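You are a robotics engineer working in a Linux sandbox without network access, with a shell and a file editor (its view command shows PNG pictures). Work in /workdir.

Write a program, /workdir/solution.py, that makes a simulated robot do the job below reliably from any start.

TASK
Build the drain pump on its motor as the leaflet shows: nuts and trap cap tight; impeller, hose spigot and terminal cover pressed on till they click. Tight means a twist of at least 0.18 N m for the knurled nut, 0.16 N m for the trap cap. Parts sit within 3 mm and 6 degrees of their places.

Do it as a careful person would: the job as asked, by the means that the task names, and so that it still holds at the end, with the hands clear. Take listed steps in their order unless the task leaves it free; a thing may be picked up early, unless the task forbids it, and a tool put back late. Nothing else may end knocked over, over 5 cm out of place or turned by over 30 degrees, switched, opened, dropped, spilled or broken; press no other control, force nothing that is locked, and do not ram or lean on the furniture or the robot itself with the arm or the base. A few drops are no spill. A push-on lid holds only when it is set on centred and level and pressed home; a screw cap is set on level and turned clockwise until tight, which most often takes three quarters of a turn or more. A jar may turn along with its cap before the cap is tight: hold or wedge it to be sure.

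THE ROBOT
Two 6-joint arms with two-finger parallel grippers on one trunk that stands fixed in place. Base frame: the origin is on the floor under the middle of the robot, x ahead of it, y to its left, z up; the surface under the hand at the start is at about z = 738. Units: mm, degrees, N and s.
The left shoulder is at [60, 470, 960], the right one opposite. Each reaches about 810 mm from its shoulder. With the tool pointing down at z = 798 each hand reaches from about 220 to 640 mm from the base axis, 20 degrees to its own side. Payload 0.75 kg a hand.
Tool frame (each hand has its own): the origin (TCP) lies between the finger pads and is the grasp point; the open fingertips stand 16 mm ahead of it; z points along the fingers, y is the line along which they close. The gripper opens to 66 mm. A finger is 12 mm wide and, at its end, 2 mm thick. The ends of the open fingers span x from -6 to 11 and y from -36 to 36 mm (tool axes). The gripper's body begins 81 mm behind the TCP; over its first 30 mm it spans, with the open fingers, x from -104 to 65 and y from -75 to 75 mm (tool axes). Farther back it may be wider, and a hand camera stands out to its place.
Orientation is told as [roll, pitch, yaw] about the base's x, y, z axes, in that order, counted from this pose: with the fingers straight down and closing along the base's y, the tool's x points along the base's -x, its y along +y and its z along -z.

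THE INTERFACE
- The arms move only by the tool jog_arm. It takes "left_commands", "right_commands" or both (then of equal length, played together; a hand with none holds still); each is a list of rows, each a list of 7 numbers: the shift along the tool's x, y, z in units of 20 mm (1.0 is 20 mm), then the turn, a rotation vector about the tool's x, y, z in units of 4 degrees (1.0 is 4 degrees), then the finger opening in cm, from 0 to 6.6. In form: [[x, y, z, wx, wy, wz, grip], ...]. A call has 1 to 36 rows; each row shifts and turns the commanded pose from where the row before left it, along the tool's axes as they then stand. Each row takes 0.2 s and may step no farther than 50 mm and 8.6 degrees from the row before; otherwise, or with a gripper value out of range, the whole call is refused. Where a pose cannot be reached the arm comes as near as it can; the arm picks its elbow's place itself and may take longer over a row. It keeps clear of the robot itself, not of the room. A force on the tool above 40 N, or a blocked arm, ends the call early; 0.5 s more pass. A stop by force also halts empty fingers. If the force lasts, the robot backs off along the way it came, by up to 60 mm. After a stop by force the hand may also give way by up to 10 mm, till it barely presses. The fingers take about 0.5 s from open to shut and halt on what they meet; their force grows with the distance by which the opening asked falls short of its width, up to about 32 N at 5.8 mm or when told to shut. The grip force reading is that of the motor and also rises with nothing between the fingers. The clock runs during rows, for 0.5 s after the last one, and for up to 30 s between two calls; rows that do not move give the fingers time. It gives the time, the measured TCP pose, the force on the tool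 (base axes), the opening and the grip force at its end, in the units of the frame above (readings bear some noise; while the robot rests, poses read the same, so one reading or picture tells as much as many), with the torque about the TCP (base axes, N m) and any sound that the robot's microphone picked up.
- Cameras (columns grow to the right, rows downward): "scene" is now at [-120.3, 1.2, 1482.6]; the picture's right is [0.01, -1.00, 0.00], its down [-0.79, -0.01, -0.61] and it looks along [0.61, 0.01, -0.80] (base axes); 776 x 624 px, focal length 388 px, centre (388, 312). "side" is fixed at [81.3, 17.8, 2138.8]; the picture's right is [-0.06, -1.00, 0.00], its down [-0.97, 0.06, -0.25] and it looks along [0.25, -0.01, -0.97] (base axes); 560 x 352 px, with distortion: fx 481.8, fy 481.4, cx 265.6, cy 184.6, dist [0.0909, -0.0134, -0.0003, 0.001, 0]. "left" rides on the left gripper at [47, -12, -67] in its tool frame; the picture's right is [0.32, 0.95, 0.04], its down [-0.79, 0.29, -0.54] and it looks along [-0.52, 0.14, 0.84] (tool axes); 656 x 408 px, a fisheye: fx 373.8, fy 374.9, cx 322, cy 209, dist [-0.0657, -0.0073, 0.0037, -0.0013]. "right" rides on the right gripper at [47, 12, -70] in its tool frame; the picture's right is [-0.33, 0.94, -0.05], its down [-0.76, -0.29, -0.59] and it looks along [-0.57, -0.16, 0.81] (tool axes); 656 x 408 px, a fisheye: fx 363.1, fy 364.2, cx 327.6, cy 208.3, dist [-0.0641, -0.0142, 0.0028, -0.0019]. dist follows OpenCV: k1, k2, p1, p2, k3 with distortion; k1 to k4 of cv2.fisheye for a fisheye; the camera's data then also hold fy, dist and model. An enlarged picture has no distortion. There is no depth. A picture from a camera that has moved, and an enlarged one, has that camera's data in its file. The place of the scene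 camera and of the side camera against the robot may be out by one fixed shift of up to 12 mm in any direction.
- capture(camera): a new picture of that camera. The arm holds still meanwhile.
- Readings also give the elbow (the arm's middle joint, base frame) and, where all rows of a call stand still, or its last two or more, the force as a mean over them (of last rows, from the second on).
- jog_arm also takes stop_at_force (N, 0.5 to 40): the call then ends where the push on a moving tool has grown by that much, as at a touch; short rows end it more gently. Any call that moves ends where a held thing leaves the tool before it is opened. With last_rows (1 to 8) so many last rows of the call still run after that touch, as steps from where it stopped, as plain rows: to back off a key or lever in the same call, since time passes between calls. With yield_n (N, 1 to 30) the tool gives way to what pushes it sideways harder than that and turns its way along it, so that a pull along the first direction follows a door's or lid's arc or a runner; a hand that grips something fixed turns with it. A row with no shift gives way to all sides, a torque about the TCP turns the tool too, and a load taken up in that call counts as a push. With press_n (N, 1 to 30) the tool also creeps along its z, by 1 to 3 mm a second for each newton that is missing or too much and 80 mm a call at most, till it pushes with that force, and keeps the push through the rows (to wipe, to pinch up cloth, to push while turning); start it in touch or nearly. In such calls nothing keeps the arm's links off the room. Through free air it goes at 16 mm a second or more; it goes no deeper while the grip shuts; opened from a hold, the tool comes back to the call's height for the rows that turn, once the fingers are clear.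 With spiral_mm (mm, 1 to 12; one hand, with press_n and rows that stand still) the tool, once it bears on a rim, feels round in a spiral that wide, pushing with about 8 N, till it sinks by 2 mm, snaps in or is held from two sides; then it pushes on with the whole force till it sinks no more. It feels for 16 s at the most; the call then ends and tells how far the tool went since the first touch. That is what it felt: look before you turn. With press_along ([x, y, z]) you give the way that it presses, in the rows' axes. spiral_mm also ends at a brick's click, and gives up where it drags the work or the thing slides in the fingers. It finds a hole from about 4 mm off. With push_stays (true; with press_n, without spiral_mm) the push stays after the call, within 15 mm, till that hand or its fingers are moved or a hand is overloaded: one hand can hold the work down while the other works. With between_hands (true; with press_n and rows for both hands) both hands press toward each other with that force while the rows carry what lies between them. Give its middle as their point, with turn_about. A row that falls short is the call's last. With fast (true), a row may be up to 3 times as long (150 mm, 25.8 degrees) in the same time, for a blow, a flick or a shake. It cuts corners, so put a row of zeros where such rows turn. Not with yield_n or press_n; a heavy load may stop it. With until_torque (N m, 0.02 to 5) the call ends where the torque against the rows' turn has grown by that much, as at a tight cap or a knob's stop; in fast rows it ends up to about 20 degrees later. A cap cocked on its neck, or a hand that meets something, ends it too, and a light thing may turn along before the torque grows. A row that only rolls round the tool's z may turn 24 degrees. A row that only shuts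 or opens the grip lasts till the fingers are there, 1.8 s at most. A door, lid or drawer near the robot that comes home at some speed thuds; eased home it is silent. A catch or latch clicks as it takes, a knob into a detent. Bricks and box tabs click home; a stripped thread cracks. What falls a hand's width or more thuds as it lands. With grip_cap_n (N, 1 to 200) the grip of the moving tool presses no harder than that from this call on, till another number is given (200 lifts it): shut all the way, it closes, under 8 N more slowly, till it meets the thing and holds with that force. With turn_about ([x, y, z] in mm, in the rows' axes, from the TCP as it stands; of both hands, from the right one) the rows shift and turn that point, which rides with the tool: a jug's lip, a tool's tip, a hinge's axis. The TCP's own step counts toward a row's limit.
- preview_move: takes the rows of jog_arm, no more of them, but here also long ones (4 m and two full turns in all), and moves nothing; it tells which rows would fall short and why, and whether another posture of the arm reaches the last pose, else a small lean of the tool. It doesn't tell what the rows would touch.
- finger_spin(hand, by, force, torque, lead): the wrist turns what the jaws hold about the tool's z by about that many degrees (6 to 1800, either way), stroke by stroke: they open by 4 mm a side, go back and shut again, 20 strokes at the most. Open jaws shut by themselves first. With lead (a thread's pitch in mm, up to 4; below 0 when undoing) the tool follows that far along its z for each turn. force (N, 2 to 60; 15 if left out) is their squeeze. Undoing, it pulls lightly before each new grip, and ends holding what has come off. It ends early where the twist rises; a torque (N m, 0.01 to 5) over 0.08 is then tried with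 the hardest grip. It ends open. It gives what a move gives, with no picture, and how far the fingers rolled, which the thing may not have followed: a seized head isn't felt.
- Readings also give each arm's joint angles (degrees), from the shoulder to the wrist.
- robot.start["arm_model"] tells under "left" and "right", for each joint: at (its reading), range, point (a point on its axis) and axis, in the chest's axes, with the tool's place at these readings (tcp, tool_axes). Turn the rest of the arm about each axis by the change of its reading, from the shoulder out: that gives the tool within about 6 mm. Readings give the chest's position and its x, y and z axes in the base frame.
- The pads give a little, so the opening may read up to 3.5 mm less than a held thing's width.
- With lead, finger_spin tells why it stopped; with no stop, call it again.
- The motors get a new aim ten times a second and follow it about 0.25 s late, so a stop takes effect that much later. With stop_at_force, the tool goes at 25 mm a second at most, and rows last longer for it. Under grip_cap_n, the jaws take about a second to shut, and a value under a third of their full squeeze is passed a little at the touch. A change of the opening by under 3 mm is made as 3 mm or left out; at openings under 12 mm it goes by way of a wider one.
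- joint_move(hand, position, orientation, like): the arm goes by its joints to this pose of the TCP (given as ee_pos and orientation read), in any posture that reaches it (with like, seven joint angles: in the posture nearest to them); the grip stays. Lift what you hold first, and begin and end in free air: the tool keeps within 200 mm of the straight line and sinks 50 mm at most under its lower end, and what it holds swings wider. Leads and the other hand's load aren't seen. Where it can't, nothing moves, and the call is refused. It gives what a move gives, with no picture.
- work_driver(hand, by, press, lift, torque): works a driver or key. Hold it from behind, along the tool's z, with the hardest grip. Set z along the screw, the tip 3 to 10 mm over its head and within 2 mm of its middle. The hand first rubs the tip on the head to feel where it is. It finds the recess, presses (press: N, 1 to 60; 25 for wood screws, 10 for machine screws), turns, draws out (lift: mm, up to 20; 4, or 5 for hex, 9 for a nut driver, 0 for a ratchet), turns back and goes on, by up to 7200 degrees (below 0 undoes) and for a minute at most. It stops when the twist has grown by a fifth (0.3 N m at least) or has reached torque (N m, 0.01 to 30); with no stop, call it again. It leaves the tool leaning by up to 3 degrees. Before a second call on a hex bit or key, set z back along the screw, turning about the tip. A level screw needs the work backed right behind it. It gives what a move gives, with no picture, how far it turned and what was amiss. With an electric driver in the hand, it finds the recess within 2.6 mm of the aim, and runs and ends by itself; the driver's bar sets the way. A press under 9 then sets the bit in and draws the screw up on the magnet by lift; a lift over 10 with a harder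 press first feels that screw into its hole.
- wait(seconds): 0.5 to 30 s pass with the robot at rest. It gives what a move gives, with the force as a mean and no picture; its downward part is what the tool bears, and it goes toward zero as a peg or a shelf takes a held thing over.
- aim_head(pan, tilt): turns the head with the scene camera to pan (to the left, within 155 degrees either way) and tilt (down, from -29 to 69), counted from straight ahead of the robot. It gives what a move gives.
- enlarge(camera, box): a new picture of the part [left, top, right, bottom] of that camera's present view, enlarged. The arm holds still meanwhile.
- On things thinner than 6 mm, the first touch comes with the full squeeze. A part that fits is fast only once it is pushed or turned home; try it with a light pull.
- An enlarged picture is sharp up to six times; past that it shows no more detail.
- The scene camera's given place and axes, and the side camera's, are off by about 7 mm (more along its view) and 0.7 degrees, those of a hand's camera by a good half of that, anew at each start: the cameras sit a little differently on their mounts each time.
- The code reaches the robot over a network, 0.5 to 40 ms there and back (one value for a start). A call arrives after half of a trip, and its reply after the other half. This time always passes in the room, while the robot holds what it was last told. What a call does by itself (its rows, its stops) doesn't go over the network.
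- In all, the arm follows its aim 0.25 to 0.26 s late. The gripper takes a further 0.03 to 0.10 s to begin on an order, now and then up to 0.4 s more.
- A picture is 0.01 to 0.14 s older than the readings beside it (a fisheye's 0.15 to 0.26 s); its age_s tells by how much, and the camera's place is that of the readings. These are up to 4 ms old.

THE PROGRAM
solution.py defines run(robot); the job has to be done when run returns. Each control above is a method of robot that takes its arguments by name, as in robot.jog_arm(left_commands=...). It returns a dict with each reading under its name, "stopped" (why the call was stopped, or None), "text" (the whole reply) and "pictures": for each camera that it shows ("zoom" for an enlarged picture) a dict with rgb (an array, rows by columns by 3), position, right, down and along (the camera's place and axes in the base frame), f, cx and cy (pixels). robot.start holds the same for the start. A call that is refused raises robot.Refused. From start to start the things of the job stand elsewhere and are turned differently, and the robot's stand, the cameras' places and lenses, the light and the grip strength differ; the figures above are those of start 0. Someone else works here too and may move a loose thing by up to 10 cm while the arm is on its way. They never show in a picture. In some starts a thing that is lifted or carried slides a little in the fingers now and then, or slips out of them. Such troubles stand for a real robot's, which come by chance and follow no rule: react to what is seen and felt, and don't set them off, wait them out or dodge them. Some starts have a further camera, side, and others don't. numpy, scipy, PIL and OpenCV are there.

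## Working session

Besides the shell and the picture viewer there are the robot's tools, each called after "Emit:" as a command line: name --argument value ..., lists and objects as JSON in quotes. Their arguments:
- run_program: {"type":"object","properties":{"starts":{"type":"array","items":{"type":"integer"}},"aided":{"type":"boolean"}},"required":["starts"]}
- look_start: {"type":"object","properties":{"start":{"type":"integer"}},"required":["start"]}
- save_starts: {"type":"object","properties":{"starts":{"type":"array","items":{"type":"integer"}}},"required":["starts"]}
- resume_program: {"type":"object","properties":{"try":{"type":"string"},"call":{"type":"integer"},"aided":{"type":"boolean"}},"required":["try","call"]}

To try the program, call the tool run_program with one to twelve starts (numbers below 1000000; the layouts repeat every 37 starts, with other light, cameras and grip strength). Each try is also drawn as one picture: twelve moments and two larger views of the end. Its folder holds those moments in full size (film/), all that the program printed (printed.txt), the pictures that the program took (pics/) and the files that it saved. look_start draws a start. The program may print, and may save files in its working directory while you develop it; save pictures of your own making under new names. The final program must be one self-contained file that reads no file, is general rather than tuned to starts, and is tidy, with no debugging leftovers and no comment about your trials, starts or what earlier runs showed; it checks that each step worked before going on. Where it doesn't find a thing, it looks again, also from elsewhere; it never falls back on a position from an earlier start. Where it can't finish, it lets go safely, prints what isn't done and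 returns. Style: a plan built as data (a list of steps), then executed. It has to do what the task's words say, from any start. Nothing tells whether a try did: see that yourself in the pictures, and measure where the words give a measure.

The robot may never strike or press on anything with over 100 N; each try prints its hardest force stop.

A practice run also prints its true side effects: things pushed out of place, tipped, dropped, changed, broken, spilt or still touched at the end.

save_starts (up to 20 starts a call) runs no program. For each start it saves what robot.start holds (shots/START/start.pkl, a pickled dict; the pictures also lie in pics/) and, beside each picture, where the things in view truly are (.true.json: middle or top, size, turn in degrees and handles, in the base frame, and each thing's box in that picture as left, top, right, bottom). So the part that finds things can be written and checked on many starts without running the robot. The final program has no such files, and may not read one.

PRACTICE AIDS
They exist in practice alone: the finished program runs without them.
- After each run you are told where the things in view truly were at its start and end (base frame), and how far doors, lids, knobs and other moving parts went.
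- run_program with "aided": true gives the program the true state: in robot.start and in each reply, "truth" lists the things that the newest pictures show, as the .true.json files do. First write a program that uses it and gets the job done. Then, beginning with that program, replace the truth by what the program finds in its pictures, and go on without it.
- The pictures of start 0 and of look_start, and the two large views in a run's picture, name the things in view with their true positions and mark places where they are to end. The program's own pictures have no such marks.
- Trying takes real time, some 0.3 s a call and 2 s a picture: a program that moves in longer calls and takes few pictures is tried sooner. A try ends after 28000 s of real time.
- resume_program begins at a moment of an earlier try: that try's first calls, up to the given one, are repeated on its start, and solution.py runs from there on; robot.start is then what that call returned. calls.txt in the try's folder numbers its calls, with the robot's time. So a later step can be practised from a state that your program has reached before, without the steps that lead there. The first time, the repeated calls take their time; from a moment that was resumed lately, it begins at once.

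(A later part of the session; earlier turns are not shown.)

```bash
cd /workdir && cat src/f_arm.py src/g_world.py
```

```text
# ---------------------------------------------------------------- one arm

class Trouble(Exception):
    """A move or a check did not come out as it should."""


class Arm:
    """Drives one hand to true poses, allowing for the arm's errors and its joints' friction."""
    # joint zeros, joint gains, sag, link lengths, shoulder shift, shoulder tilt
    ERRORS = np.r_[np.array([1.5, 1.5, 1.5, 3, 2, 2]) * DEG, [0.007] * 6, [0.6 * DEG] * 2, 1.5, 1.5, 1.5, [3.0] * 3, [0.4 * DEG] * 2]
    SLACK = np.r_[[0.35] * 3, [0.08 * DEG] * 3]
    STIFFNESS = np.array([43.0, 125, 160, 12, 42, 9]) * 1000    # N mm per radian
    FRICTION = np.array([0.13, 1.25, 0.52, 0.12, 0.28, 0.2]) * DEG
    SAG = np.array([0, -1.5, -0.45, 0, 0, 0]) * DEG
    WIDE = 66.0

    def __init__(self, robot, belief, side):
        self.robot, self.belief, self.side = robot, belief, side
        self.sign = 1 if side == "left" else -1
        self.shoulder = np.add(robot.start["chest position"], robot.start["arm_model"][side]["point"][1])
        self.parking = pose((280, 500 * self.sign, 1070), FINGERS_DOWN)
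        self.keys = [(side, "errors"), (side, "slack"), (side, "mount")]
        for key, deviation in zip(self.keys, (self.ERRORS, self.SLACK, np.r_[[3.5] * 3, [0.3 * DEG] * 3])):
            belief.reset(key, 0, deviation)
        self.q, self.opening, self.holding, self.sounds, self.trim = None, self.WIDE, 0.0, "", np.zeros((2, 6))
        self.read(robot.start)
        self.aimed(self.q + self.band(self.q).mean(0))
        self.lens = robot.start["pictures"][side]
        self.bracket = inv(forward(self.q, self.shoulder)) @ View(self.lens).told

    def read(self, reply):
        side = self.side
        axes = Rotation.from_euler("xyz", reply[side + "_orientation"], degrees=True).as_matrix() @ FINGERS_DOWN
        q = inverse(pose(reply[side + "_ee_pos"], axes), self.shoulder)
        joints = np.delete(reply[side + "_joint angles"], 2) * DEG * [-self.sign, 1, 1, -self.sign, 1, -self.sign]
        q = joints if q is None or np.abs(q - joints).max() > 0.5 * DEG else q
        if self.q is not None:
            self.belief.fade(self.keys[1], math.exp(-0.05 - norm(q - self.q) / (25 * DEG)), self.SLACK)
        self.q, self.reply, self.width = q, reply, reply[side + "_width"]
        self.sounds += reply.get("heard") or ""

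    def aimed(self, q):
        """Notes the joint angles that the robot is known to aim at."""
        self.aim, self.sent = q, forward(q, self.shoulder)

    def pose(self, q=None):
        """The true pose of the tool at these joint readings."""
        q = self.q if q is None else q
        zeros, gains, sag, longer, shift, tilt = np.split(self.belief[self.keys[0]], [6, 12, 14, 17, 20])
        true = q + zeros + gains * (q - (0, 0.5, 1.2, 0, 1.5, 0))
        true[1:3] += sag * (self.load(q)[1:3] - 1)
        result = turned(forward(true, self.shoulder + shift, longer), (*tilt, 0), self.shoulder)
        return result @ twist(self.belief[self.keys[1]])

    def zeros(self):
        return self.belief[self.keys[0]][:6]

    def mount(self):
        return self.bracket @ twist(self.belief[self.keys[2]])

    def camera(self):
        return self.pose() @ self.mount()

    def joints_for(self, target, give=0.0):
        """The joint readings that put the tool truly at this pose, or None. A joint may end at its limit, `give` short."""
        aim = shifted(target, -self.belief[self.keys[0]][17:20])
        for _ in range(4):
            q = inverse(aim, self.shoulder)
            if q is None:
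                return None
            q = q - self.zeros()
            miss = target @ inv(self.pose(q))
            aim = miss @ aim
            if norm(apply(miss, target[:3, 3]) - target[:3, 3]) < 0.02:
                break
        return q.clip(JOINT_LOW, JOINT_HIGH) if (q > JOINT_LOW - give).all() and (q < JOINT_HIGH + give).all() else None

    def raised(self, tool, height):
        """This pose at no less than that height, drawn in if it would be out of reach."""
        tool = shifted(tool, Z * max(0.0, height - tool[2, 3]))
        wrist = tool[:3, 3] - HAND_LENGTH * tool[:3, 2] - self.shoulder
        return shifted(tool, -toward(heading(wrist)) * max(0.0, norm(wrist[:2]) - math.sqrt(max(596 ** 2 - wrist[2] ** 2, 0))))

    @staticmethod
    def load(q):
        """Weight borne by each joint, as a share of that with the arm well out."""
        forearm = math.sin(q[1] + q[2])
        return np.array([1, 0.75 * math.sin(q[1] + 0.2) + 0.46 * forearm, forearm, 1, 1, 1])

    def band(self, q):
        """How far the command leads each joint when it turns down and when it turns up."""
        load = self.load(q)
        return self.trim + self.SAG * load + np.outer((-1, 1), self.FRICTION * (0.42 + 0.58 * load))

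    def strain(self, q, force):
        """The joints' deflection under a force at the fingertips."""
        wrench = np.r_[force, np.cross(16 * self.pose(q)[:3, 2], force)]
        return jacobian(q + self.zeros(), self.shoulder).T @ wrench / self.STIFFNESS

    def call(self, rows, **options):
        rows = [[*map(float, row / np.repeat([20, 4], 3)), self.opening / 10] for row in rows]
        self.read(self.robot.jog_arm(**{self.side + "_commands": rows}, **options))
        if self.reply["stopped"]:
            self.aimed(self.q)
            raise Trouble(f"the {self.side} arm was {self.reply['stopped']}")

    def home(self):
        """Goes to the parking place by its joints, after which the commanded pose is known exactly."""
        self.read(self.robot.joint_move(hand=self.side, position=self.parking[:3, 3].tolist(), orientation=[0, 0, 0]))
        self.aimed(inverse(self.parking, self.shoulder))

    def torque(self):
        """The torque that resists a clockwise roll."""
        return -float(self.reply[self.side + "_torque"] @ forward(self.q, self.shoulder)[:3, 2])

    def grip(self, opening, squeeze=200):
        self.opening = float(np.clip(opening, 0, self.WIDE))
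        self.call(np.zeros((2, 6)), grip_cap_n=squeeze)

    def command(self, aims):
        """Sends joint commands as rows. The robot takes rows to 0.1 mm and 0.01 degrees, so each
        row makes up for the rounding of the one before."""
        rows, aims = [], list(aims)
        while aims:
            way, step = aims[0] - self.aim, untwist(inv(self.sent) @ forward(aims[0], self.shoulder))
            count = max(norm(step[:3]) / 46, norm(step[3:]) / (8.2 * DEG), np.abs(way).max() / (12 * DEG))
            if not way[:5].any():
                step[:5], count = 0, abs(way[5]) / (23 * DEG)
            if count > 1:
                aims[:1] = [self.aim + way * share for share in np.linspace(0, 1, int(count) + 2)[1:]]
                continue
            rows.append(np.r_[step[:3].round(1), (step[3:] / DEG).round(2)])
            self.aim, self.sent = aims.pop(0), self.sent @ twist(rows[-1] * np.repeat([1, DEG], 3))
            if len(rows) == 36 or not aims:
                self.call(rows)
                rows = []

    def roll(self, by):
        """Turns the last joint alone by so many degrees."""
        self.command([self.aim + (0, 0, 0, 0, 0, by * DEG)])

    def shake(self, by=16):
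        """Rolls to and fro, which sheds rubber that is barely held or clings to a finger."""
        self.command([self.aim + (0, 0, 0, 0, 0, way * by * DEG) for way in (1, -1, 1, -1, 1, -1, 0)])

    def follow(self, path, push=None):
        """Leads the joints along a path of readings; push (N) builds up along it."""
        aims, at, lead = [], self.q, np.clip(self.aim - self.q, *self.band(self.q))
        for i, q in enumerate(path):
            low, high = self.band(q)
            moving = np.abs(q - at) > 0.05 * DEG
            lead = np.where(moving, np.where(q > at, high, low), lead)
            at = np.where(moving, q, at)
            aims.append(q + lead)
            if push is not None:
                strain = self.strain(q, np.broadcast_to(push, (len(path), 3))[i])
                aims[-1] = q + strain + np.where(moving, lead, np.clip(lead + 2 * strain, low, high))
        self.command(aims)

    def line(self, start, target, step=40.0):
        """Joint readings along the straight way between two true poses."""
        shift, turn = target[:3, 3] - start[:3, 3], rotvec(target[:3, :3] @ start[:3, :3].T)
        count = int(max(norm(shift) / step, norm(turn) / (7 * DEG))) + 1
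        path = [self.joints_for(pose(start[:3, 3] + share * shift, rot(share * turn) @ start[:3, :3]), 20 * DEG)
                for share in np.arange(1, count + 1) / count]
        if any(q is None for q in path):
            raise Trouble("the way is out of reach")
        return path

    def move(self, target, step=15.0, push=None):
        self.follow(self.line(self.pose(), target, step), push)

    def lift(self, by, step=10.0):
        self.move(self.raised(self.pose(), self.pose()[2, 3] + by), step)

    def press(self, force):
        self.follow([self.q] * 2, -force * Z)

    def relax(self):
        """Takes the push out of the joints without moving them."""
        slack = self.q + self.band(self.q).mean(0)
        self.command([(self.aim + slack) / 2, slack])

    def settle(self, target, within, point=PINCH):
        """Backs off upward and comes in again until a point of the tool rests over its place.
        The joints stick and slip, so every approach ends a little differently."""
        back = np.array([-0.35, -0.7, -0.9, 1.0, 1.6, -1.2]) * DEG
        q = self.line(target, target)[0]
        for attempt in range(9):
            miss = apply(self.pose(), point) - apply(target, point)
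            if norm(miss * (1, 1, 0.35)) < within * (1 + 0.12 * attempt) and norm(rotvec(inv(target) @ self.pose())) < 1.2 * within * DEG:
                break
            self.follow([q + back * share for share in (1, 1, 0.6, 0.3, 0.1, 0)])
            gap = np.clip(q - self.q, -DEG, DEG)
            self.trim[(back < 0) * 1, range(6)] += gap * np.where(np.abs(gap) > 0.3 * np.abs(back), 0.6, 0.3)
            self.trim = np.clip(self.trim, -0.7 * DEG, 0.7 * DEG)
        log("  settle", attempt, miss, self.trim[(back < 0) * 1, range(6)] / DEG)  # dev

    def look(self, point, half_angle):
        """An enlarged picture round a point, with the fingers masked out."""
        self.read(self.robot.wait(seconds=0.5))
        x, y, z = apply(inv(self.camera()), point)
        bent = math.atan2(math.hypot(x, y), z) / max(math.hypot(x, y), 1e-6) * self.lens["f"]
        rows, columns = self.lens["rgb"].shape[:2]
        half = half_angle * DEG * self.lens["f"]
        u, v = np.clip(self.lens["cx"] + bent * x, half, columns - half), np.clip(self.lens["cy"] + bent * y, 20, rows - 20)
        box = [int(u - half), int(v - 20), int(u + half), int(v + 20)]
        view = View(self.robot.enlarge(camera=self.side, box=box)["pictures"]["zoom"])
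        outlines = [[(8.8, -0.5, 16.6), (-1.9, -0.5, 16.6), (8.8, 3.2, 16.6), (-28, 7, -56), (18.6, 25, -34), (10, 7, -50), (0, 30, -50)],
                    [(19, 8, -34), (19.5, 28, -34), (21, 30, -39), (21, 30, -46), (20, 8, -44), (0, 8, -56), (0, 44, -56)]]
        for side, outline in itertools.product((-1, 1), outlines):
            corners = apply(inv(self.mount()), [(x, side * (self.width / 2 + y), z) for x, y, z in outline])
            cv2.fillConvexPoly(view.free, cv2.convexHull(view.project(corners).clip(-9000, 9000).astype(np.int32)), 0)
        return view


# ---------------------------------------------------------------- the things on the bench

# Points on the robot's own stand: its front edge, and the turret under each shoulder.
STAND = np.array([(181, y, z) for y in range(-650, 651, 10) for z in (780, 805, 835)]
                 + [(60, y, z) + 76 * toward(angle * DEG) for y in (-470, 470) for z in (850, 880, 910) for angle in range(-90, 91, 9)])


class Thing:
    """A part that rides on the table, on a hand or on the motor. `step` is the one that fitted it,
    `origin` holds the poses of tool and part when it was last taken from the table."""
    step = origin = None

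    def __init__(self, kind, bench):
        self.kind, self.bench, self.parent, self.anchor = kind, bench, None, None

    @property
    def keys(self):
        return [self] + self.parent.keys

    @property
    def model(self):
        if self.kind.model is SEAL and isinstance(self.parent, Arm):
            return squeezed_seal(round(self.kind.pinch.width - 0.3 - self.parent.width / self.bench.scale) / 2)
        return self.kind.model

    @property
    def loose(self):
        return self.parent is self.bench and self is not self.bench.motor

    def put(self, parent, where, shifts, turns):
        """Notes a new pose, unsure by so many mm and degrees in the parent's axes."""
        self.parent, self.anchor = parent, inv(parent.pose()) @ where
        self.bench.belief.reset(self, 0, np.zeros(6))
        self.loosen(shifts, turns)

    def loosen(self, shifts, turns):
        self.bench.belief.loosen(self, np.r_[np.broadcast_to(shifts, 3), np.broadcast_to(turns, 3) * DEG])

    def pose(self):
        step = self.bench.belief[self]
        return self.parent.pose() @ pose(self.anchor[:3, 3] + step[:3], rot(step[3:]) @ self.anchor[:3, :3])

    def middle(self):
        return apply(self.pose(), Z * self.kind.model.height * self.bench.scale / 2)

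    def cloud(self, where=None):
        return apply(self.pose() if where is None else where, self.kind.model.cloud * self.bench.scale)


class Bench:
    """The table and all that is known to stand on it."""
    keys = ["bench"]

    def __init__(self, belief):
        self.motor = Thing(KINDS["motor"], self)
        self.belief, self.things, self.fallen = belief, [self.motor], []
        self.clutter, self.ground = np.zeros((0, 3)), np.zeros((0, 2))
        belief.reset("bench", [1.0, 738.0], [0.05, 7.0])

    @property
    def scale(self):
        return self.belief["bench"][0]

    @property
    def top(self):
        return self.belief["bench"][1]

    @property
    def doubt(self):
        """How unsure the size of a thing in a picture is, as a share."""
        return self.belief.deviation("bench")[0] + 0.01

    def pose(self):
        return pose(Z * self.top)

    def missing(self, kind):
        return (len(STUDS) if kind.model is NUT else 1) - sum(thing.kind is kind for thing in self.things)

    def nominal(self, where):
        return pose(where[:3, 3] / self.scale, where[:3, :3])

    def rest(self, thing, where, shift, turn):
        thing.put(self, where, (shift, shift, 0.15), (0.1, 0.1, turn))

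    def obstacles(self, *but):
        """Points on everything that a hand has to keep clear of."""
        return np.vstack([STAND, self.clutter] + [thing.cloud() for thing in self.things if thing not in but])

    def sighted(self, eye, thing):
        """A function that gives the thing's pose before this eye, and the keys of all that it depends on."""
        return lambda: self.nominal(inv(eye.camera()) @ thing.pose()), list(dict.fromkeys(eye.keys + thing.keys + self.keys))

    def match(self, eye, view, thing, search=True):
        """Fits a thing's model to a picture, near where it is thought to be."""
        (predict, keys), camera, model = self.sighted(eye, thing), inv(eye.camera()), thing.model
        sight = unit(apply(camera, thing.middle()))
        others = [(other.kind.model, self.nominal(camera @ other.pose())) for other in self.things if other is not thing
                  and norm(np.cross(sight, apply(camera, other.middle()))) < model.radius + other.kind.model.radius + 35]
        self.shown = others, predict()  # dev
        fit = (view.find if search else view.refine)(model, predict(), 1.3 * self.belief.spread(predict, keys), others)
        return view.refine(model, fit.pose, spread_about(pose(Z * model.height / 2), 2.0, 1.5), others, widths=(2.0, 1.1))

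    def see(self, eye, view, thing, least=0.33, search=True):
        """Learns from a picture of a thing; False if it is not there."""
        fit, model = self.match(eye, view, thing, search), thing.kind.model
        seen = fit.support > least and fit.count > 25 and self.belief.update(
            *self.sighted(eye, thing), fit, max(model.radius, model.height / 3), 0.8 if model in RUBBER else 0.16)
        show(view, thing, fit, self.shown[0], seen, self.shown[1])  # dev
        return seen

    def see_among(self, eye, view, thing, guesses):
        """Sees a thing near whichever of these poses suits the picture best."""
        def support(where):
            thing.put(thing.parent, where, 3, 6)
            return self.match(eye, view, thing).support

        thing.put(thing.parent, max(guesses, key=support), 3, 6)
        return self.see(eye, view, thing)
```

```bash
cd /workdir && cat src/g_xfind.py src/h_plan.py
```

```text
# ---------------------------------------------------------------- finding things

class Head:
    """The scene camera."""
    keys = ["head"]

    def __init__(self, robot, belief):
        self.robot, self.belief, self.told = robot, belief, None
        belief.reset("head", 0, np.r_[8, 8, 11, [0.7 * DEG] * 3])

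    def camera(self):
        return self.told @ twist(self.belief["head"])

    def look(self):
        """One picture of the whole table, put together from enlarged ones."""
        self.robot.aim_head(pan=0, tilt=53)
        self.robot.wait(seconds=0.5)
        picture = self.robot.capture(camera="scene")["pictures"]["scene"]
        whole = View(picture)
        self.told, (width, height) = whole.told, whole.size // 3 + 3
        bottom = int(min(whole.project(apply(inv(whole.told), (170, 0, 738)))[1], whole.size[1]))
        boxes = [[int(left), int(top), int(left + width), int(top + height)] for left in np.linspace(0, whole.size[0] - width, 3)
                 for top in (max(bottom - 1.5 * height, 0), bottom - height)]
        return stitched(picture, boxes[0][1], bottom, [self.robot.enlarge(camera="scene", box=box)["pictures"]["zoom"] for box in boxes])


def stitched(picture, top, bottom, tiles):
    """Those rows of the picture at three times its size, with the tiles laid over it."""
    result = dict(picture, f=3 * picture["f"], cx=3 * picture["cx"], cy=3 * (picture["cy"] - top),
                  rgb=cv2.resize(picture["rgb"][top:bottom], None, fx=3, fy=3))
    for tile in tiles:
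        k = result["f"] / tile["f"]
        move = [[k, 0, result["cx"] - 0.5 - k * (tile["cx"] - 0.5)], [0, k, result["cy"] - 0.5 - k * (tile["cy"] - 0.5)]]
        cv2.warpAffine(tile["rgb"], np.array(move), result["rgb"].shape[1::-1], result["rgb"], borderMode=cv2.BORDER_TRANSPARENT)
    return View(result)


class Chart:
    """A picture's colours laid out on the table's plane, a cell to a millimetre."""
    CORNER, SIZE, FARTHEST = np.array([150, -780]), (780, 1560), 860

    def __init__(self, bench, view, camera):
        self.bench, self.view, self.camera, self.eye = bench, view, camera, camera[:3, 3]
        cells = np.dstack([*np.indices(self.SIZE, np.float32) + self.CORNER[:, None, None], np.full(self.SIZE, bench.top)]).astype(np.float32)
        seen = cv2.transform(cells, inv(camera)[:3])
        pixels = view.project(seen).astype(np.float32)
        clear = (cv2.remap(view.free, pixels, None, cv2.INTER_NEAREST) > 0) & (seen[..., 2] < 2.2 * (self.eye[2] - bench.top))
        clear &= cells[..., 0] + (self.eye[0] - cells[..., 0]) * (835 - bench.top) / (self.eye[2] - bench.top) > 178
        r, g, b = np.log(cv2.GaussianBlur(cv2.remap(view.rgb, pixels, None, cv2.INTER_LINEAR).astype(np.float32), (0, 0), 0.8) + 8).transpose(2, 0, 1)
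        redness, warmth, light = r - g, (r + g) / 2 - b, np.maximum(r, g)
        middle = clear & (warmth > 0.15) & (np.abs(cells[..., 0] - 470) < 230) & (np.abs(cells[..., 1]) < 600)
        middle[0, 0] = True
        red, warm = np.median(redness[middle]), np.median(warmth[middle])
        plain = (middle & (np.abs(redness - red) < 0.12) & (np.abs(warmth - warm) < 0.2)).astype(np.float32)
        self.light = light - (cv2.blur(light * plain, (201, 201)) + 0.01 * np.median(light[middle])) / (cv2.blur(plain, (201, 201)) + 0.01)
        self.colours = np.select(
            [~clear, (b - r > 0.5) & (b - g > 0.22), (redness < -0.27) & (g - b > 0.12), redness > max(0.5, red + 0.27),
             (self.light < -0.75) & (warmth < 0.75 * warm) | (self.light < -1.3), warmth < 0.55 * warm, (warmth > warm + 0.45) & (self.light > -0.6)],
            [UNSEEN, BLUE, GREEN, RED, BLACK, PALE, YELLOW], WOOD).astype(np.uint8)
        self.wood = self.colours == WOOD
        wide = cv2.morphologyEx(np.uint8(self.colours == BLACK), cv2.MORPH_OPEN, np.ones((1, 161)))
        self.colours[wide > 0] = UNSEEN
        _, patches = cv2.connectedComponents(cv2.morphologyEx(np.uint8(self.wood), cv2.MORPH_OPEN, np.ones((41, 41))))
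        boards = np.uint8(np.isin(patches, np.unique(patches[middle])) & (patches > 0))
        self.table = cv2.fillConvexPoly(boards, cv2.convexHull(cv2.findNonZero(boards)), 1) if boards.any() else boards

    def cell(self, points):
        """The cells in front of which these points appear."""
        rays = points - self.eye
        return np.round(self.eye[:2] + rays[..., :2] * (self.bench.top - self.eye[2]) / rays[..., 2:] - self.CORNER).astype(np.int32)

    def cover(self, thing):
        outline = cv2.convexHull(self.cell(thing.cloud())[:, ::-1].copy())
        hidden = cv2.dilate(cv2.fillConvexPoly(0 * self.colours, outline, 1), np.ones((5, 5)))
        if thing is self.bench.motor and self.bench.fallen:
            # What has fallen may lie on the base plate, so that counts as a part of the table.
            cells = np.argwhere(hidden)
            eye, points = (apply(inv(thing.pose()), p) / self.bench.scale for p in (self.eye, np.c_[cells + self.CORNER, np.full(len(cells), self.bench.top)]))
            heights = eye[2] + np.hstack([MOTOR.first_hit(eye, some) for some in np.array_split(points, 12)]) * (points[:, 2] - eye[2])
            plate, hidden[tuple(cells.T)] = hidden > 0, heights > 6.2
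            hidden = cv2.dilate(hidden, np.ones((7, 7)))
            self.wood |= plate & (hidden == 0) & (self.colours == PALE)
            self.colours[self.wood] = WOOD
        self.colours[(hidden > 0) & ~self.wood] = UNSEEN

    def shows(self, points):
        """The share of these points that are in open view."""
        cells = np.clip(self.cell(points), 0, np.subtract(self.SIZE, 1))
        return np.mean(self.colours[tuple(cells.T)] != UNSEEN)

    def blobs(self, kind, count):
        """The cells that look most like the middle of such a thing, with wood all round it."""
        size = min(int(1.3 * kind.model.radius + 0.35 * kind.model.height), 130)
        if kind.paint == [WOOD]:
            slope = np.hypot(cv2.Sobel(self.light, -1, 1, 0), cv2.Sobel(self.light, -1, 0, 1))
            inner = np.clip(slope - np.percentile(slope[self.wood], 97), 0, 0.3) * 10 * cv2.erode(np.uint8(self.wood), np.ones((15, 15)))
        else:
            inner = np.isin(self.colours, kind.paint[:1] + [colour for colour, *_ in kind.paint[1:]])
            widest = min(int(1.5 * size) + 20 | 1, 115)
            if kind.model is MOTOR:
                inner, widest = np.where(self.colours == PALE, 0.3, inner), 261
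            inner = inner * cv2.morphologyEx(np.uint8(~self.wood), cv2.MORPH_TOPHAT, np.ones((widest, widest)))
        inner = inner * self.table
        inner[self.FARTHEST - self.CORNER[0]:] = 0
        mass = cv2.blur(cv2.blur(np.float32(inner), (size, size)), (size, size))
        _, _, boxes, middles = cv2.connectedComponentsWithStats(cv2.dilate(np.uint8(inner > 0), np.ones((5, 5))))
        cells = [*np.argwhere((mass > 0.04) & (mass >= cv2.dilate(mass, np.ones((size // 2 | 1,) * 2)))),
                 *middles[(boxes[:, 2:4].max(1) > 0.6 * size) & (boxes[:, 2:4].max(1) < 2.6 * size), ::-1].astype(int)]
        merit, found = mass * cv2.blur(np.float32(self.wood | (self.colours == UNSEEN)), (2 * size + 50,) * 2) ** 2, []
        for cell in sorted(cells, key=lambda cell: -merit[tuple(cell)]):
            if merit[tuple(cell)] > 0.012 and all(norm(cell - other) > size / 3 for other in found):
                found.append(cell)
        return found[:count]

    def placed(self, kind, cell, axes):
        """The pose with these axes in which the thing rests on the table and appears at that cell."""
        middle = axes[:, 2] * kind.model.height * self.bench.scale / 2
        height = middle[2] - (kind.model.cloud @ axes[2]).min(initial=0) * self.bench.scale
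        ray = np.r_[cell + self.CORNER, self.bench.top] - self.eye
        return pose(self.eye + ray * (1 + height / ray[2]) - middle, axes)

    def match(self, kind, cell, axes, riders):
        """Slides the thing's painted outline round a cell. Gives the best likeness and the pose there."""
        size = math.hypot(kind.model.radius, kind.model.height / 2)
        step = int(size / 42) + 1
        half, play = int((1.25 * size + 9) / step), int((12 + 0.35 * size) / step)
        grid = (np.indices((2 * half + 1,) * 2).reshape(2, -1).T - half) * step + cell + self.CORNER
        where = self.placed(kind, cell, axes)
        nearest, paint = np.full(len(grid), np.inf), np.full(len(grid), WOOD)
        for part, offset in [(kind, np.eye(4))] + riders:
            eye, points = (apply(inv(where @ offset), p) / self.bench.scale for p in (self.eye, np.c_[grid, 0 * paint + self.bench.top]))
            share = part.model.first_hit(eye, points)
            hit = np.flatnonzero(share < nearest)
            nearest[hit], paint[hit] = share[hit], part.paint[0]
            for colour, normal, beyond in part.paint[1:]:
                paint[hit[(eye + share[hit, None] * (points[hit] - eye)) @ normal > beyond]] = colour
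        paint = paint.reshape(2 * half + 1, -1)
        rim = np.abs(cv2.distanceTransform(np.uint8(paint == WOOD), cv2.DIST_L2, 3) - 3.5) < 2.1
        rows, columns = (np.clip(at + step * np.arange(-half - play, half + play + 1), 0, most - 1) for at, most in zip(cell, self.SIZE))
        patch = self.colours[np.ix_(rows, columns)]
        layers = [(np.select([patch == WOOD, patch == UNSEEN], [0, -0.1], -0.8), rim / rim.sum())]
        layers += [(np.select([patch == WOOD, patch == UNSEEN, patch == colour], [0, 0.55, 1], 0.45), (paint == colour) / (paint != WOOD).sum())
                   for colour in np.unique(paint)[1:]]
        _, best, _, at = cv2.minMaxLoc(sum(cv2.matchTemplate(np.float32(seen), np.float32(shape), cv2.TM_CCORR) for seen, shape in layers))
        return best, self.placed(kind, cell + step * (np.array(at[::-1]) - play), axes)

    def sighting(self, kind, cell, riders=()):
        """The likeness and the pose of such a thing near that cell, by its colours and then by its edges."""
        guesses = []
        for rank, (tip, spin) in enumerate(kind.postures):
            full = 360 if tip % 180 else kind.period or 1
            turns = [rot(Z * yaw * DEG) @ rot(Y * tip * DEG) @ rot(Z * spin * DEG) for yaw in range(0, full, 15)]
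            if kind.paint == [WOOD]:
                guesses += [(0.6, self.placed(kind, cell, axes), rank, 11) for axes in turns[:12]]
            else:
                guesses += [(*guess, rank, 2.5) for guess in sorted((self.match(kind, cell, axes, list(riders)) for axes in turns), key=lambda guess: -guess[0])[:3]]
        least, results = max(0.5, max(guess[0] for guess in guesses) - 0.12), [(-math.inf, 0.0, None)]
        for likeness, where, rank, shift in guesses:
            if likeness > least:
                spread = spread_about(pose(Z * kind.model.height / 2, where[:3, :3].T), (shift, shift, 0), (0, 0, 6))
                start = self.bench.nominal(inv(self.camera) @ where)
                fit = self.view.find(kind.model, start, np.c_[spread, np.r_[inv(start)[:3, 3] * self.bench.doubt, 0, 0, 0]])
                found = self.camera @ fit.pose
                where = self.placed(kind, self.cell(apply(found, Z * kind.model.height / 2)), found[:3, :3])
                results.append((likeness + (fit.support - 0.3) * (fit.count / 150) ** 0.4 - (0.02 if kind in self.bench.fallen else 0.15) * bool(rank), likeness + fit.support, where))
        return max(results, key=lambda result: result[0])[1:]

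    def clutter(self):
        """Points on the fronts of the large things that stand on the table and are no part of the job."""
        wood = cv2.morphologyEx(np.uint8(self.wood), cv2.MORPH_OPEN, np.ones((25, 25)))
        table = cv2.erode(self.table, np.ones((81, 81)), borderValue=0)
        bulk = cv2.morphologyEx(np.uint8(~self.wood & (self.colours != UNSEEN)), cv2.MORPH_CLOSE, np.ones((9, 9)))
        bulk = cv2.morphologyEx(bulk, cv2.MORPH_OPEN, np.ones((25, 25))) & (cv2.blur(np.float32(self.colours == BLACK), (61, 61)) < 0.35)
        points = [np.zeros((0, 3))]
        for cell in np.argwhere((bulk & table)[::12, ::12]) * 12:
            foot = cell + self.CORNER
            way, far = unit(foot - self.eye[:2]), norm(foot - self.eye[:2])
            ray = tuple(np.clip(cell + np.outer(np.arange(-30, 620, 10), way), 0, np.subtract(self.SIZE, 1)).astype(int).T)
            if foot[0] > 480 and abs(foot[1]) < 660 and not bulk[ray][:3].all():
                length = 10 * np.argmax(np.r_[(wood & table)[ray][3:], 1])
                points.append([(*foot, z) for z in self.bench.top + np.arange(0, (self.eye[2] - self.bench.top) * length / (far + length) + 9, 18)])
        return np.vstack(points)

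    def ground(self):
        """A grid of places that lie well inside the table's edges."""
        cells = np.argwhere(cv2.erode(self.table, np.ones((61, 61)), borderValue=0)[::12, ::12]) * 12.0
        # The floor in front of the table may have its colour, but is darker.
        light, columns = cv2.blur(self.light, (9, 9)), np.arange(230, 1330, 8)
        steps = (np.clip(light[12:] - light[:-12], 0, 0.35) - 0.15) * (self.colours[12:] == WOOD)
        for slope in np.linspace(-0.2, 0.2, 81):
            rows = np.clip(np.arange(20, 260, 2)[:, None] + slope * (columns - 780), 0, None).astype(int)
            for row in 26 + 2 * np.flatnonzero(steps[rows, columns].sum(1) > 7):
                cells = cells[cells[:, 0] > row + slope * (cells[:, 1] - 780) + 36]
        return cells + self.CORNER


def take_stock(bench, eye, view, ruled_out=()):
    """Checks the known things against a picture, forgets those that are gone and looks for all that are missing."""
    chart, motor = Chart(bench, view, eye.camera()), bench.motor
    if motor.parent:
        motor.loosen((2, 2, 0), (0, 0, 1))
    if not motor.parent or chart.shows(motor.cloud()) > 0.75 and not bench.see(eye, view, motor, 0.4):
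        riders = [(thing.kind, inv(motor.pose()) @ thing.pose()) for thing in bench.things if thing.parent is motor]
        score, where = max([(0, None)] + [chart.sighting(motor.kind, cell, riders) for cell in chart.blobs(motor.kind, 4)], key=lambda found: found[0])
        if score > 1.1:
            bench.rest(motor, where, 30, 5)
        if score <= 1.1 or not bench.see(eye, view, motor):
            raise Trouble("the motor is not in sight")
        chart = Chart(bench, view, eye.camera())
    for thing in sorted(bench.things, key=lambda thing: (thing.loose, -thing.kind.model.radius)):
        if thing.loose and chart.shows(thing.cloud()) > 0.75 and not bench.see(eye, view, thing, 0.4):
            bench.things.remove(thing)
        else:
            chart.cover(thing)
    for least in (1.4, 1.12):
        sightings = [(*chart.sighting(kind, cell), kind) for kind in KINDS.values() if bench.missing(kind)
                     for cell in chart.blobs(kind, (2 if least > 1.3 else 7) + 2 * bench.missing(kind))]
        for score, where, kind in sorted(sightings, key=lambda found: -found[0]):
            if score > least and bench.missing(kind) and chart.shows(apply(where, kind.model.cloud)) > (0.3 if score > 1.45 else 0.7) \
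                    and not any(other is kind and norm(place - where[:3, 3]) < 30 for other, place in ruled_out):
                thing = Thing(kind, bench)
                bench.things.append(thing)
                bench.rest(thing, where, 25, 6)
                if kind in bench.fallen and cKDTree(motor.cloud()).query(thing.cloud())[0].min() < 25:
                    thing.loosen((0, 0, 4), (5, 5, 0))
                bench.see(eye, view, thing, search=False)
                chart.cover(thing)
                log("found", kind.name, score, thing.middle(), tilt(where))  # dev
    return chart


# ---------------------------------------------------------------- choosing holds and ways

Hold = namedtuple("Hold", "arm lean yaw grip")
Pull = namedtuple("Pull", "cost hold post stage goal swept in_the_way")
YAWS = range(0, 360, 15)
UPRIGHT_REACH, POST_GRIP = 562, Grip(69, 13.8)
LEANS = (0, 15, 28, 34, 40, 46, 52)
CARRY_LEANS = (*LEANS, 62, 75, 90, 105, 118, 128, 134, 140, 146, 160, 180, -40, -90, -140)


class Planner:
    def __init__(self, bench, arms):
        self.bench, self.arms, self.tried = bench, arms, []

    def grasp(self, hold):
        """The tool's pose in the frame of the part that it holds."""
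        grip, side, scale = hold.grip, hold.arm.sign, self.bench.scale
        axes = rot(-X * side * grip.cant * DEG) @ rot(-Y * hold.lean * DEG) @ FINGERS_DOWN
        pinch = pose((0, side * grip.aside * scale, (grip.height - 6) * scale + 6), axes)
        return upright((0, 0, 0), hold.yaw * DEG) @ pinch @ pose(-PINCH - grip.ahead * X)

    def width(self, kind, hold):
        return self.bench.scale * (36 if kind.model is COVER and 45 < hold.yaw % 180 < 135 else hold.grip.width)

    def effort(self, arm, tool, opening, obstacles):
        """How awkward this pose is for the arm; infinite where it is out of reach or blocked."""
        wrist = tool[:3, 3] - HAND_LENGTH * tool[:3, 2] - arm.shoulder
        span = max(norm(wrist), norm(wrist + 30 * Z))
        if tool[2, 2] > -0.5 or abs(tool[2, 1]) > 0.55 or not 150 < span < 594:
            return math.inf
        q = inverse(tool, arm.shoulder) - arm.zeros()
        if (q < JOINT_LOW + JOINT_MARGIN).any() or (q > JOINT_HIGH - JOINT_MARGIN).any() or q[4] < 15 * DEG or abs(q[3]) > 110 * DEG:
            return math.inf
        room = min(hand_room(apply(inv(tool), obstacles), opening), apply(tool, HAND_CORNERS)[:, 2].min() - self.bench.top)
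        if tool[0, 3] < 340:
            # The robot keeps its hands off its own stand by its readings, not by their true place.
            room = min(room, hand_room(apply(inv(forward(q, arm.shoulder)), STAND), Arm.WIDE) - 8)
        if room < 1.5 or apply(tool, 14 * Z)[2] - abs(tool[2, 1]) * opening / 2 < self.bench.top + 1:
            return math.inf
        return 30 / room + max(0, span - 560) / 25 + (q[5] / 2) ** 4 + 3 * (1 + tool[2, 2]) + 6 * abs(tool[2, 1]) + 0.15 / q[4] ** 2

    def holds(self, kind, where, grip, leans, obstacles, yaws=None):
        """All ways of holding a part at this pose, with their efforts."""
        obstacles = obstacles[np.hypot(*(obstacles - where[:3, 3])[:, :2].T) < 260]
        yaws = yaws or (YAWS[::6] if kind.model is COVER else YAWS)
        options = {}
        arms = [arm for arm in self.arms if norm((where[:3, 3] - arm.shoulder)[:2]) < 790]
        leans = [lean for lean in leans if abs(abs(lean) - tilt(where)) < 60]
        for arm, lean, yaw in itertools.product(arms, leans, yaws):
            hold = Hold(arm, lean, yaw, grip)
            tool = where @ self.grasp(hold)
            effort = self.effort(arm, tool, min(self.width(kind, hold) + 8, Arm.WIDE), obstacles)
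            if effort < math.inf:
                # A grip that has been tried before at this place did not get the part away.
                options[hold] = effort + sum((0.4 + 1.3 * tool[:3, 1] @ old[:3, 1]) ** 2 for old in self.tried if norm((tool - old)[:3, 3]) < 20)
        return options

    @staticmethod
    def matches(first, second, period=0):
        """(effort, hold, hold) for the best way of going from each first hold to a second one."""
        def key(hold):
            return hold.arm, hold.lean, hold.yaw % period if period else 0, round(hold.grip.cant / 90)

        best = {key(hold): hold for hold in sorted(second, key=second.get, reverse=True)}
        return [(effort + second[best[key(hold)]], hold, best[key(hold)]) for hold, effort in first.items() if key(hold) in best]

    def spots(self, thing, obstacles):
        """Free places on the table: the roomiest in each zone of the arms' reach, and many more."""
        grid = self.bench.ground[(np.abs(self.bench.ground - (425, 0)) < (175, 500)).all(1)]
        room = cKDTree(obstacles[:, :2]).query(grid)[0] - max(thing.kind.model.radius, 22) * self.bench.scale
        for other in self.bench.things:
            if other is not thing:
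                outline = cv2.convexHull(other.cloud()[:, :2].astype(np.float32))
                near = np.flatnonzero(np.hypot(*(grid - other.middle()[:2]).T) < other.kind.model.radius)
                room[[i for i in near if cv2.pointPolygonTest(outline, tuple(grid[i]), False) > 0]] = 0
        merit = np.minimum(room, 60) - 0.03 * np.hypot(*(grid - thing.middle()[:2]).T)
        far = [np.hypot(*(grid - arm.shoulder[:2]).T) for arm in self.arms]
        found = {}
        for (own, other), (near, reach) in itertools.product((far, far[::-1]), [(560, 560), (560, 650), (560, 700), (650, 650), (470, 2000)]):
            fits = np.flatnonzero((own < near) & (own > 330) & (other < reach) & (room > 14))
            if len(fits):
                found[fits[merit[fits].argmax()]] = True
        more = []
        for i in np.argsort(np.maximum(*far) - 4 * np.minimum(room, 35)):
            if room[i] > 8 and len(more) < 45 and np.hypot(*(grid[more] - grid[i]).T).min(initial=99) > 40:
                more.append(i)
        return grid[list(found)], grid[more]

    def resting(self, thing, spot, axes):
        where = pose((*spot, 0), axes) @ pose(-Z * thing.kind.model.height / 2)
        return shifted(where, Z * (self.bench.top - thing.cloud(where)[:, 2].min()))

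    def carry_holds(self, kind, where, obstacles):
        """All ways of holding a part at this pose to move it over the table."""
        holds = self.holds(kind, where, kind.waist, CARRY_LEANS, obstacles)
        if kind.model is COVER:
            askew = self.holds(kind, where, kind.waist, LEANS, obstacles, [*YAWS[1::6], *YAWS[5::6]])
            holds.update({hold: effort + 4.5 for hold, effort in askew.items()})
        if abs(tilt(where) - 90) < 10 and kind.model.height < 55 and not kind.model.lines:
            for cant in (-90, 90):
                ends = self.holds(kind, where, kind.waist._replace(height=kind.model.height / 2, width=kind.model.height, cant=cant), (0,), obstacles)
                holds.update({hold: effort + 6 for hold, effort in ends.items()})
        return holds

    def first_hop(self, thing, remaining, keep_out=None):
        """The first of the fewest moves over the table after which the part stands well.
        remaining(pose) is the effort left from such a pose. Gives the hold, and the pose and hold to set it down."""
        kind, obstacles = thing.kind, self.bench.obstacles(thing)
        picks, period = self.carry_holds(kind, thing.pose(), obstacles), kind.period
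        best, more = self.spots(thing, obstacles if keep_out is None else np.vstack([obstacles, keep_out]))
        standing = [rot(Z * yaw * DEG) for yaw in range(0, period or 1, 30)]
        lying = [rot(Z * yaw * DEG) @ rot(Y * 90 * DEG) for yaw in (45, 135, 225, 315) if tilt(thing.pose()) > 20]
        stops, efforts = [], []
        for spots, postures in ((best, standing), (more, standing), (best, lying)) if picks else ():
            for spot, axes in itertools.product(spots, postures):
                where = self.resting(thing, spot, axes)
                stops.append((where, {hold: effort for hold, effort in self.carry_holds(kind, where, obstacles).items() if effort < 8}))
                efforts.append(remaining(where) if tilt(axes) < 20 or keep_out is not None else math.inf)
            for _ in range(3):
                onward = {}
                for (where, holds), rest in zip(stops, efforts):
                    for hold, effort in holds.items():
                        if effort + rest < onward.get(hold, (math.inf,))[0]:
                            onward[hold] = effort + rest, where
                totals = {hold: effort for hold, (effort, _) in onward.items()}
                efforts = [min([rest] + [8 + match[0] for match in self.matches(holds, totals, period)]) for (_, holds), rest in zip(stops, efforts)]
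            ways = self.matches(picks, totals, period)
            if ways:
                _, pick, place = min(ways, key=lambda way: way[0])
                return pick, onward[place][1], place
        raise Trouble(f"no way to move the {kind.name}")

    def shortfall(self, where, sites):
        """How far the worst of these sites lies beyond an upright hand's reach, with the motor at this pose."""
        def distance(arm, site):
            out = (apply(where, np.array([*site, 0]) * self.bench.scale) - arm.shoulder)[:2]
            # The axis keeps well inside, which leaves room to pass parts between the hands.
            # The wrist cannot turn its camera straight outward, so the hand leans out over a cover on the far side.
            return norm(out) + 62 * (site == AXIS or site == TERMINALS and unit(out) @ where[:2, 1] < -0.91)

        return max(min(distance(arm, site) for arm in self.arms) for site in set(sites)) - UPRIGHT_REACH

    def pull(self, sites):
        """The best way to draw the motor by a post toward a shoulder until these sites are within reach."""
        bench, motor, pulls = self.bench, self.bench.motor, []
        loose = [thing for thing in bench.things if thing.loose]
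        fixed = bench.obstacles(*[thing for thing in loose if thing.kind.waist])
        plate = np.array(list(itertools.product(np.linspace(-75, 75, 11), np.linspace(-105, 80, 13), [0]))) * bench.scale
        for arm, stud in itertools.product(self.arms, STUDS):
            post, poses = pose(np.array([*stud, 0]) * bench.scale), [motor.pose()]
            foot = (poses[0] @ post)[:3, 3]
            way = unit((arm.shoulder - foot) * (1, 1, 0))
            while len(poses) < 34 and self.shortfall(poses[-1], sites) > -8:
                balance = apply(poses[-1], -20 * Y)
                poses.append(shifted(turned(poses[-1], np.cross((poses[-1] @ post)[:3, 3] - balance, way) * 8e-4, balance), 10 * way))
            holds = self.holds(motor.kind, poses[0] @ post, POST_GRIP, LEANS, fixed[np.hypot(*(fixed - foot)[:, :2].T) > 8.5])
            efforts, stages = {}, {}
            for hold in (hold for hold in holds if hold.arm is arm and (foot - poses[0][:3, 3]) @ way > -47):
                # The post creeps out of fingers that close across the pull, so these draw it a short way only.
                tool = poses[0] @ post @ self.grasp(hold)
                across = abs(np.cross(way, tool[:3, 1])[2])
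                count = sum(norm(rotvec(inv(poses[0]) @ where)) < 28 * DEG for where in poses[:16 if across < 0.55 else 7])
                stages[hold] = [shifted(tool, 10 * i * way) for i in range(count)]
                swung = motor.cloud(poses[count - 1])[np.hypot(*(MOTOR.cloud[:, :2] - stud).T) > 8.5]
                efforts[hold] = holds[hold] + 15 * across ** 2 + self.effort(arm, stages[hold][-1], 22, np.vstack([swung, bench.obstacles(*bench.things)]))
            if min(efforts.values(), default=math.inf) < math.inf:
                hold, swept = min(efforts, key=efforts.get), np.vstack([apply(where, plate) for where in poses[::-2]])
                room = {thing: cKDTree(swept[:, :2]).query(thing.cloud()[:, :2])[0] for thing in loose}
                hands = [inv(tool) for tool in stages[hold][::-2]]
                ahead = [thing for thing in loose if (thing.middle() - motor.middle()) @ way > 0]
                in_the_way = [thing for thing in ahead if thing.kind.waist
                              and min(room[thing].min() - 18, *(hand_room(apply(hand, thing.cloud()), 40) - 10 for hand in hands)) < 0]
                rubbing = sum(np.mean(room[thing] < 12) ** 0.5 for thing in ahead if not thing.kind.waist)
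                overhang = cKDTree(bench.ground).query(apply(poses[-1], plate)[:, :2])[0].max()
                cost = (10 * len(poses) + 4 * efforts[hold] + 1.5 * norm(rotvec(inv(poses[0]) @ poses[-1])) / DEG + 0.12 * max(0, overhang - 30) ** 2
                        + sum(20 + 1.2 * thing.kind.model.radius for thing in in_the_way) + 1500 * rubbing)
                pulls.append(Pull(cost, hold, post, poses[len(stages[hold]) - 1], poses[-1], swept, in_the_way))
        if not pulls:
            raise Trouble("the motor is out of reach")
        return min(pulls, key=lambda pull: pull.cost)

    def way(self, arm, target, load=None):
        """Joint readings up, across at a clear height and down to the target."""
        start, obstacles = arm.pose(), self.bench.obstacles(load)
        tree = cKDTree(obstacles)
        carried = apply(inv(start), load.cloud()[::3]) if load else np.array([PINCH])
        for height in self.bench.top + np.arange(70, 400, 30):
            up, over = arm.raised(start, height), arm.raised(target, height)
            rise, first, fall = arm.line(start, up), arm.line(over, over)[0], arm.line(over, target, 25.0)
            count = int(max(norm((over - up)[:3, 3]) / 36, np.abs(first - rise[-1]).max() / (7 * DEG))) + 1
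            across = [rise[-1] + (first - rise[-1]) * i / count for i in range(count + 1)]
            if all(hand_room(apply(inv(tool), obstacles), arm.WIDE) > 24 and tree.query(apply(tool, carried), distance_upper_bound=26)[0].min() > 26
                   and apply(tool, carried)[:, 2].min() > self.bench.top + 35 for tool in map(arm.pose, across)):
                break
        return rise + across + fall
```

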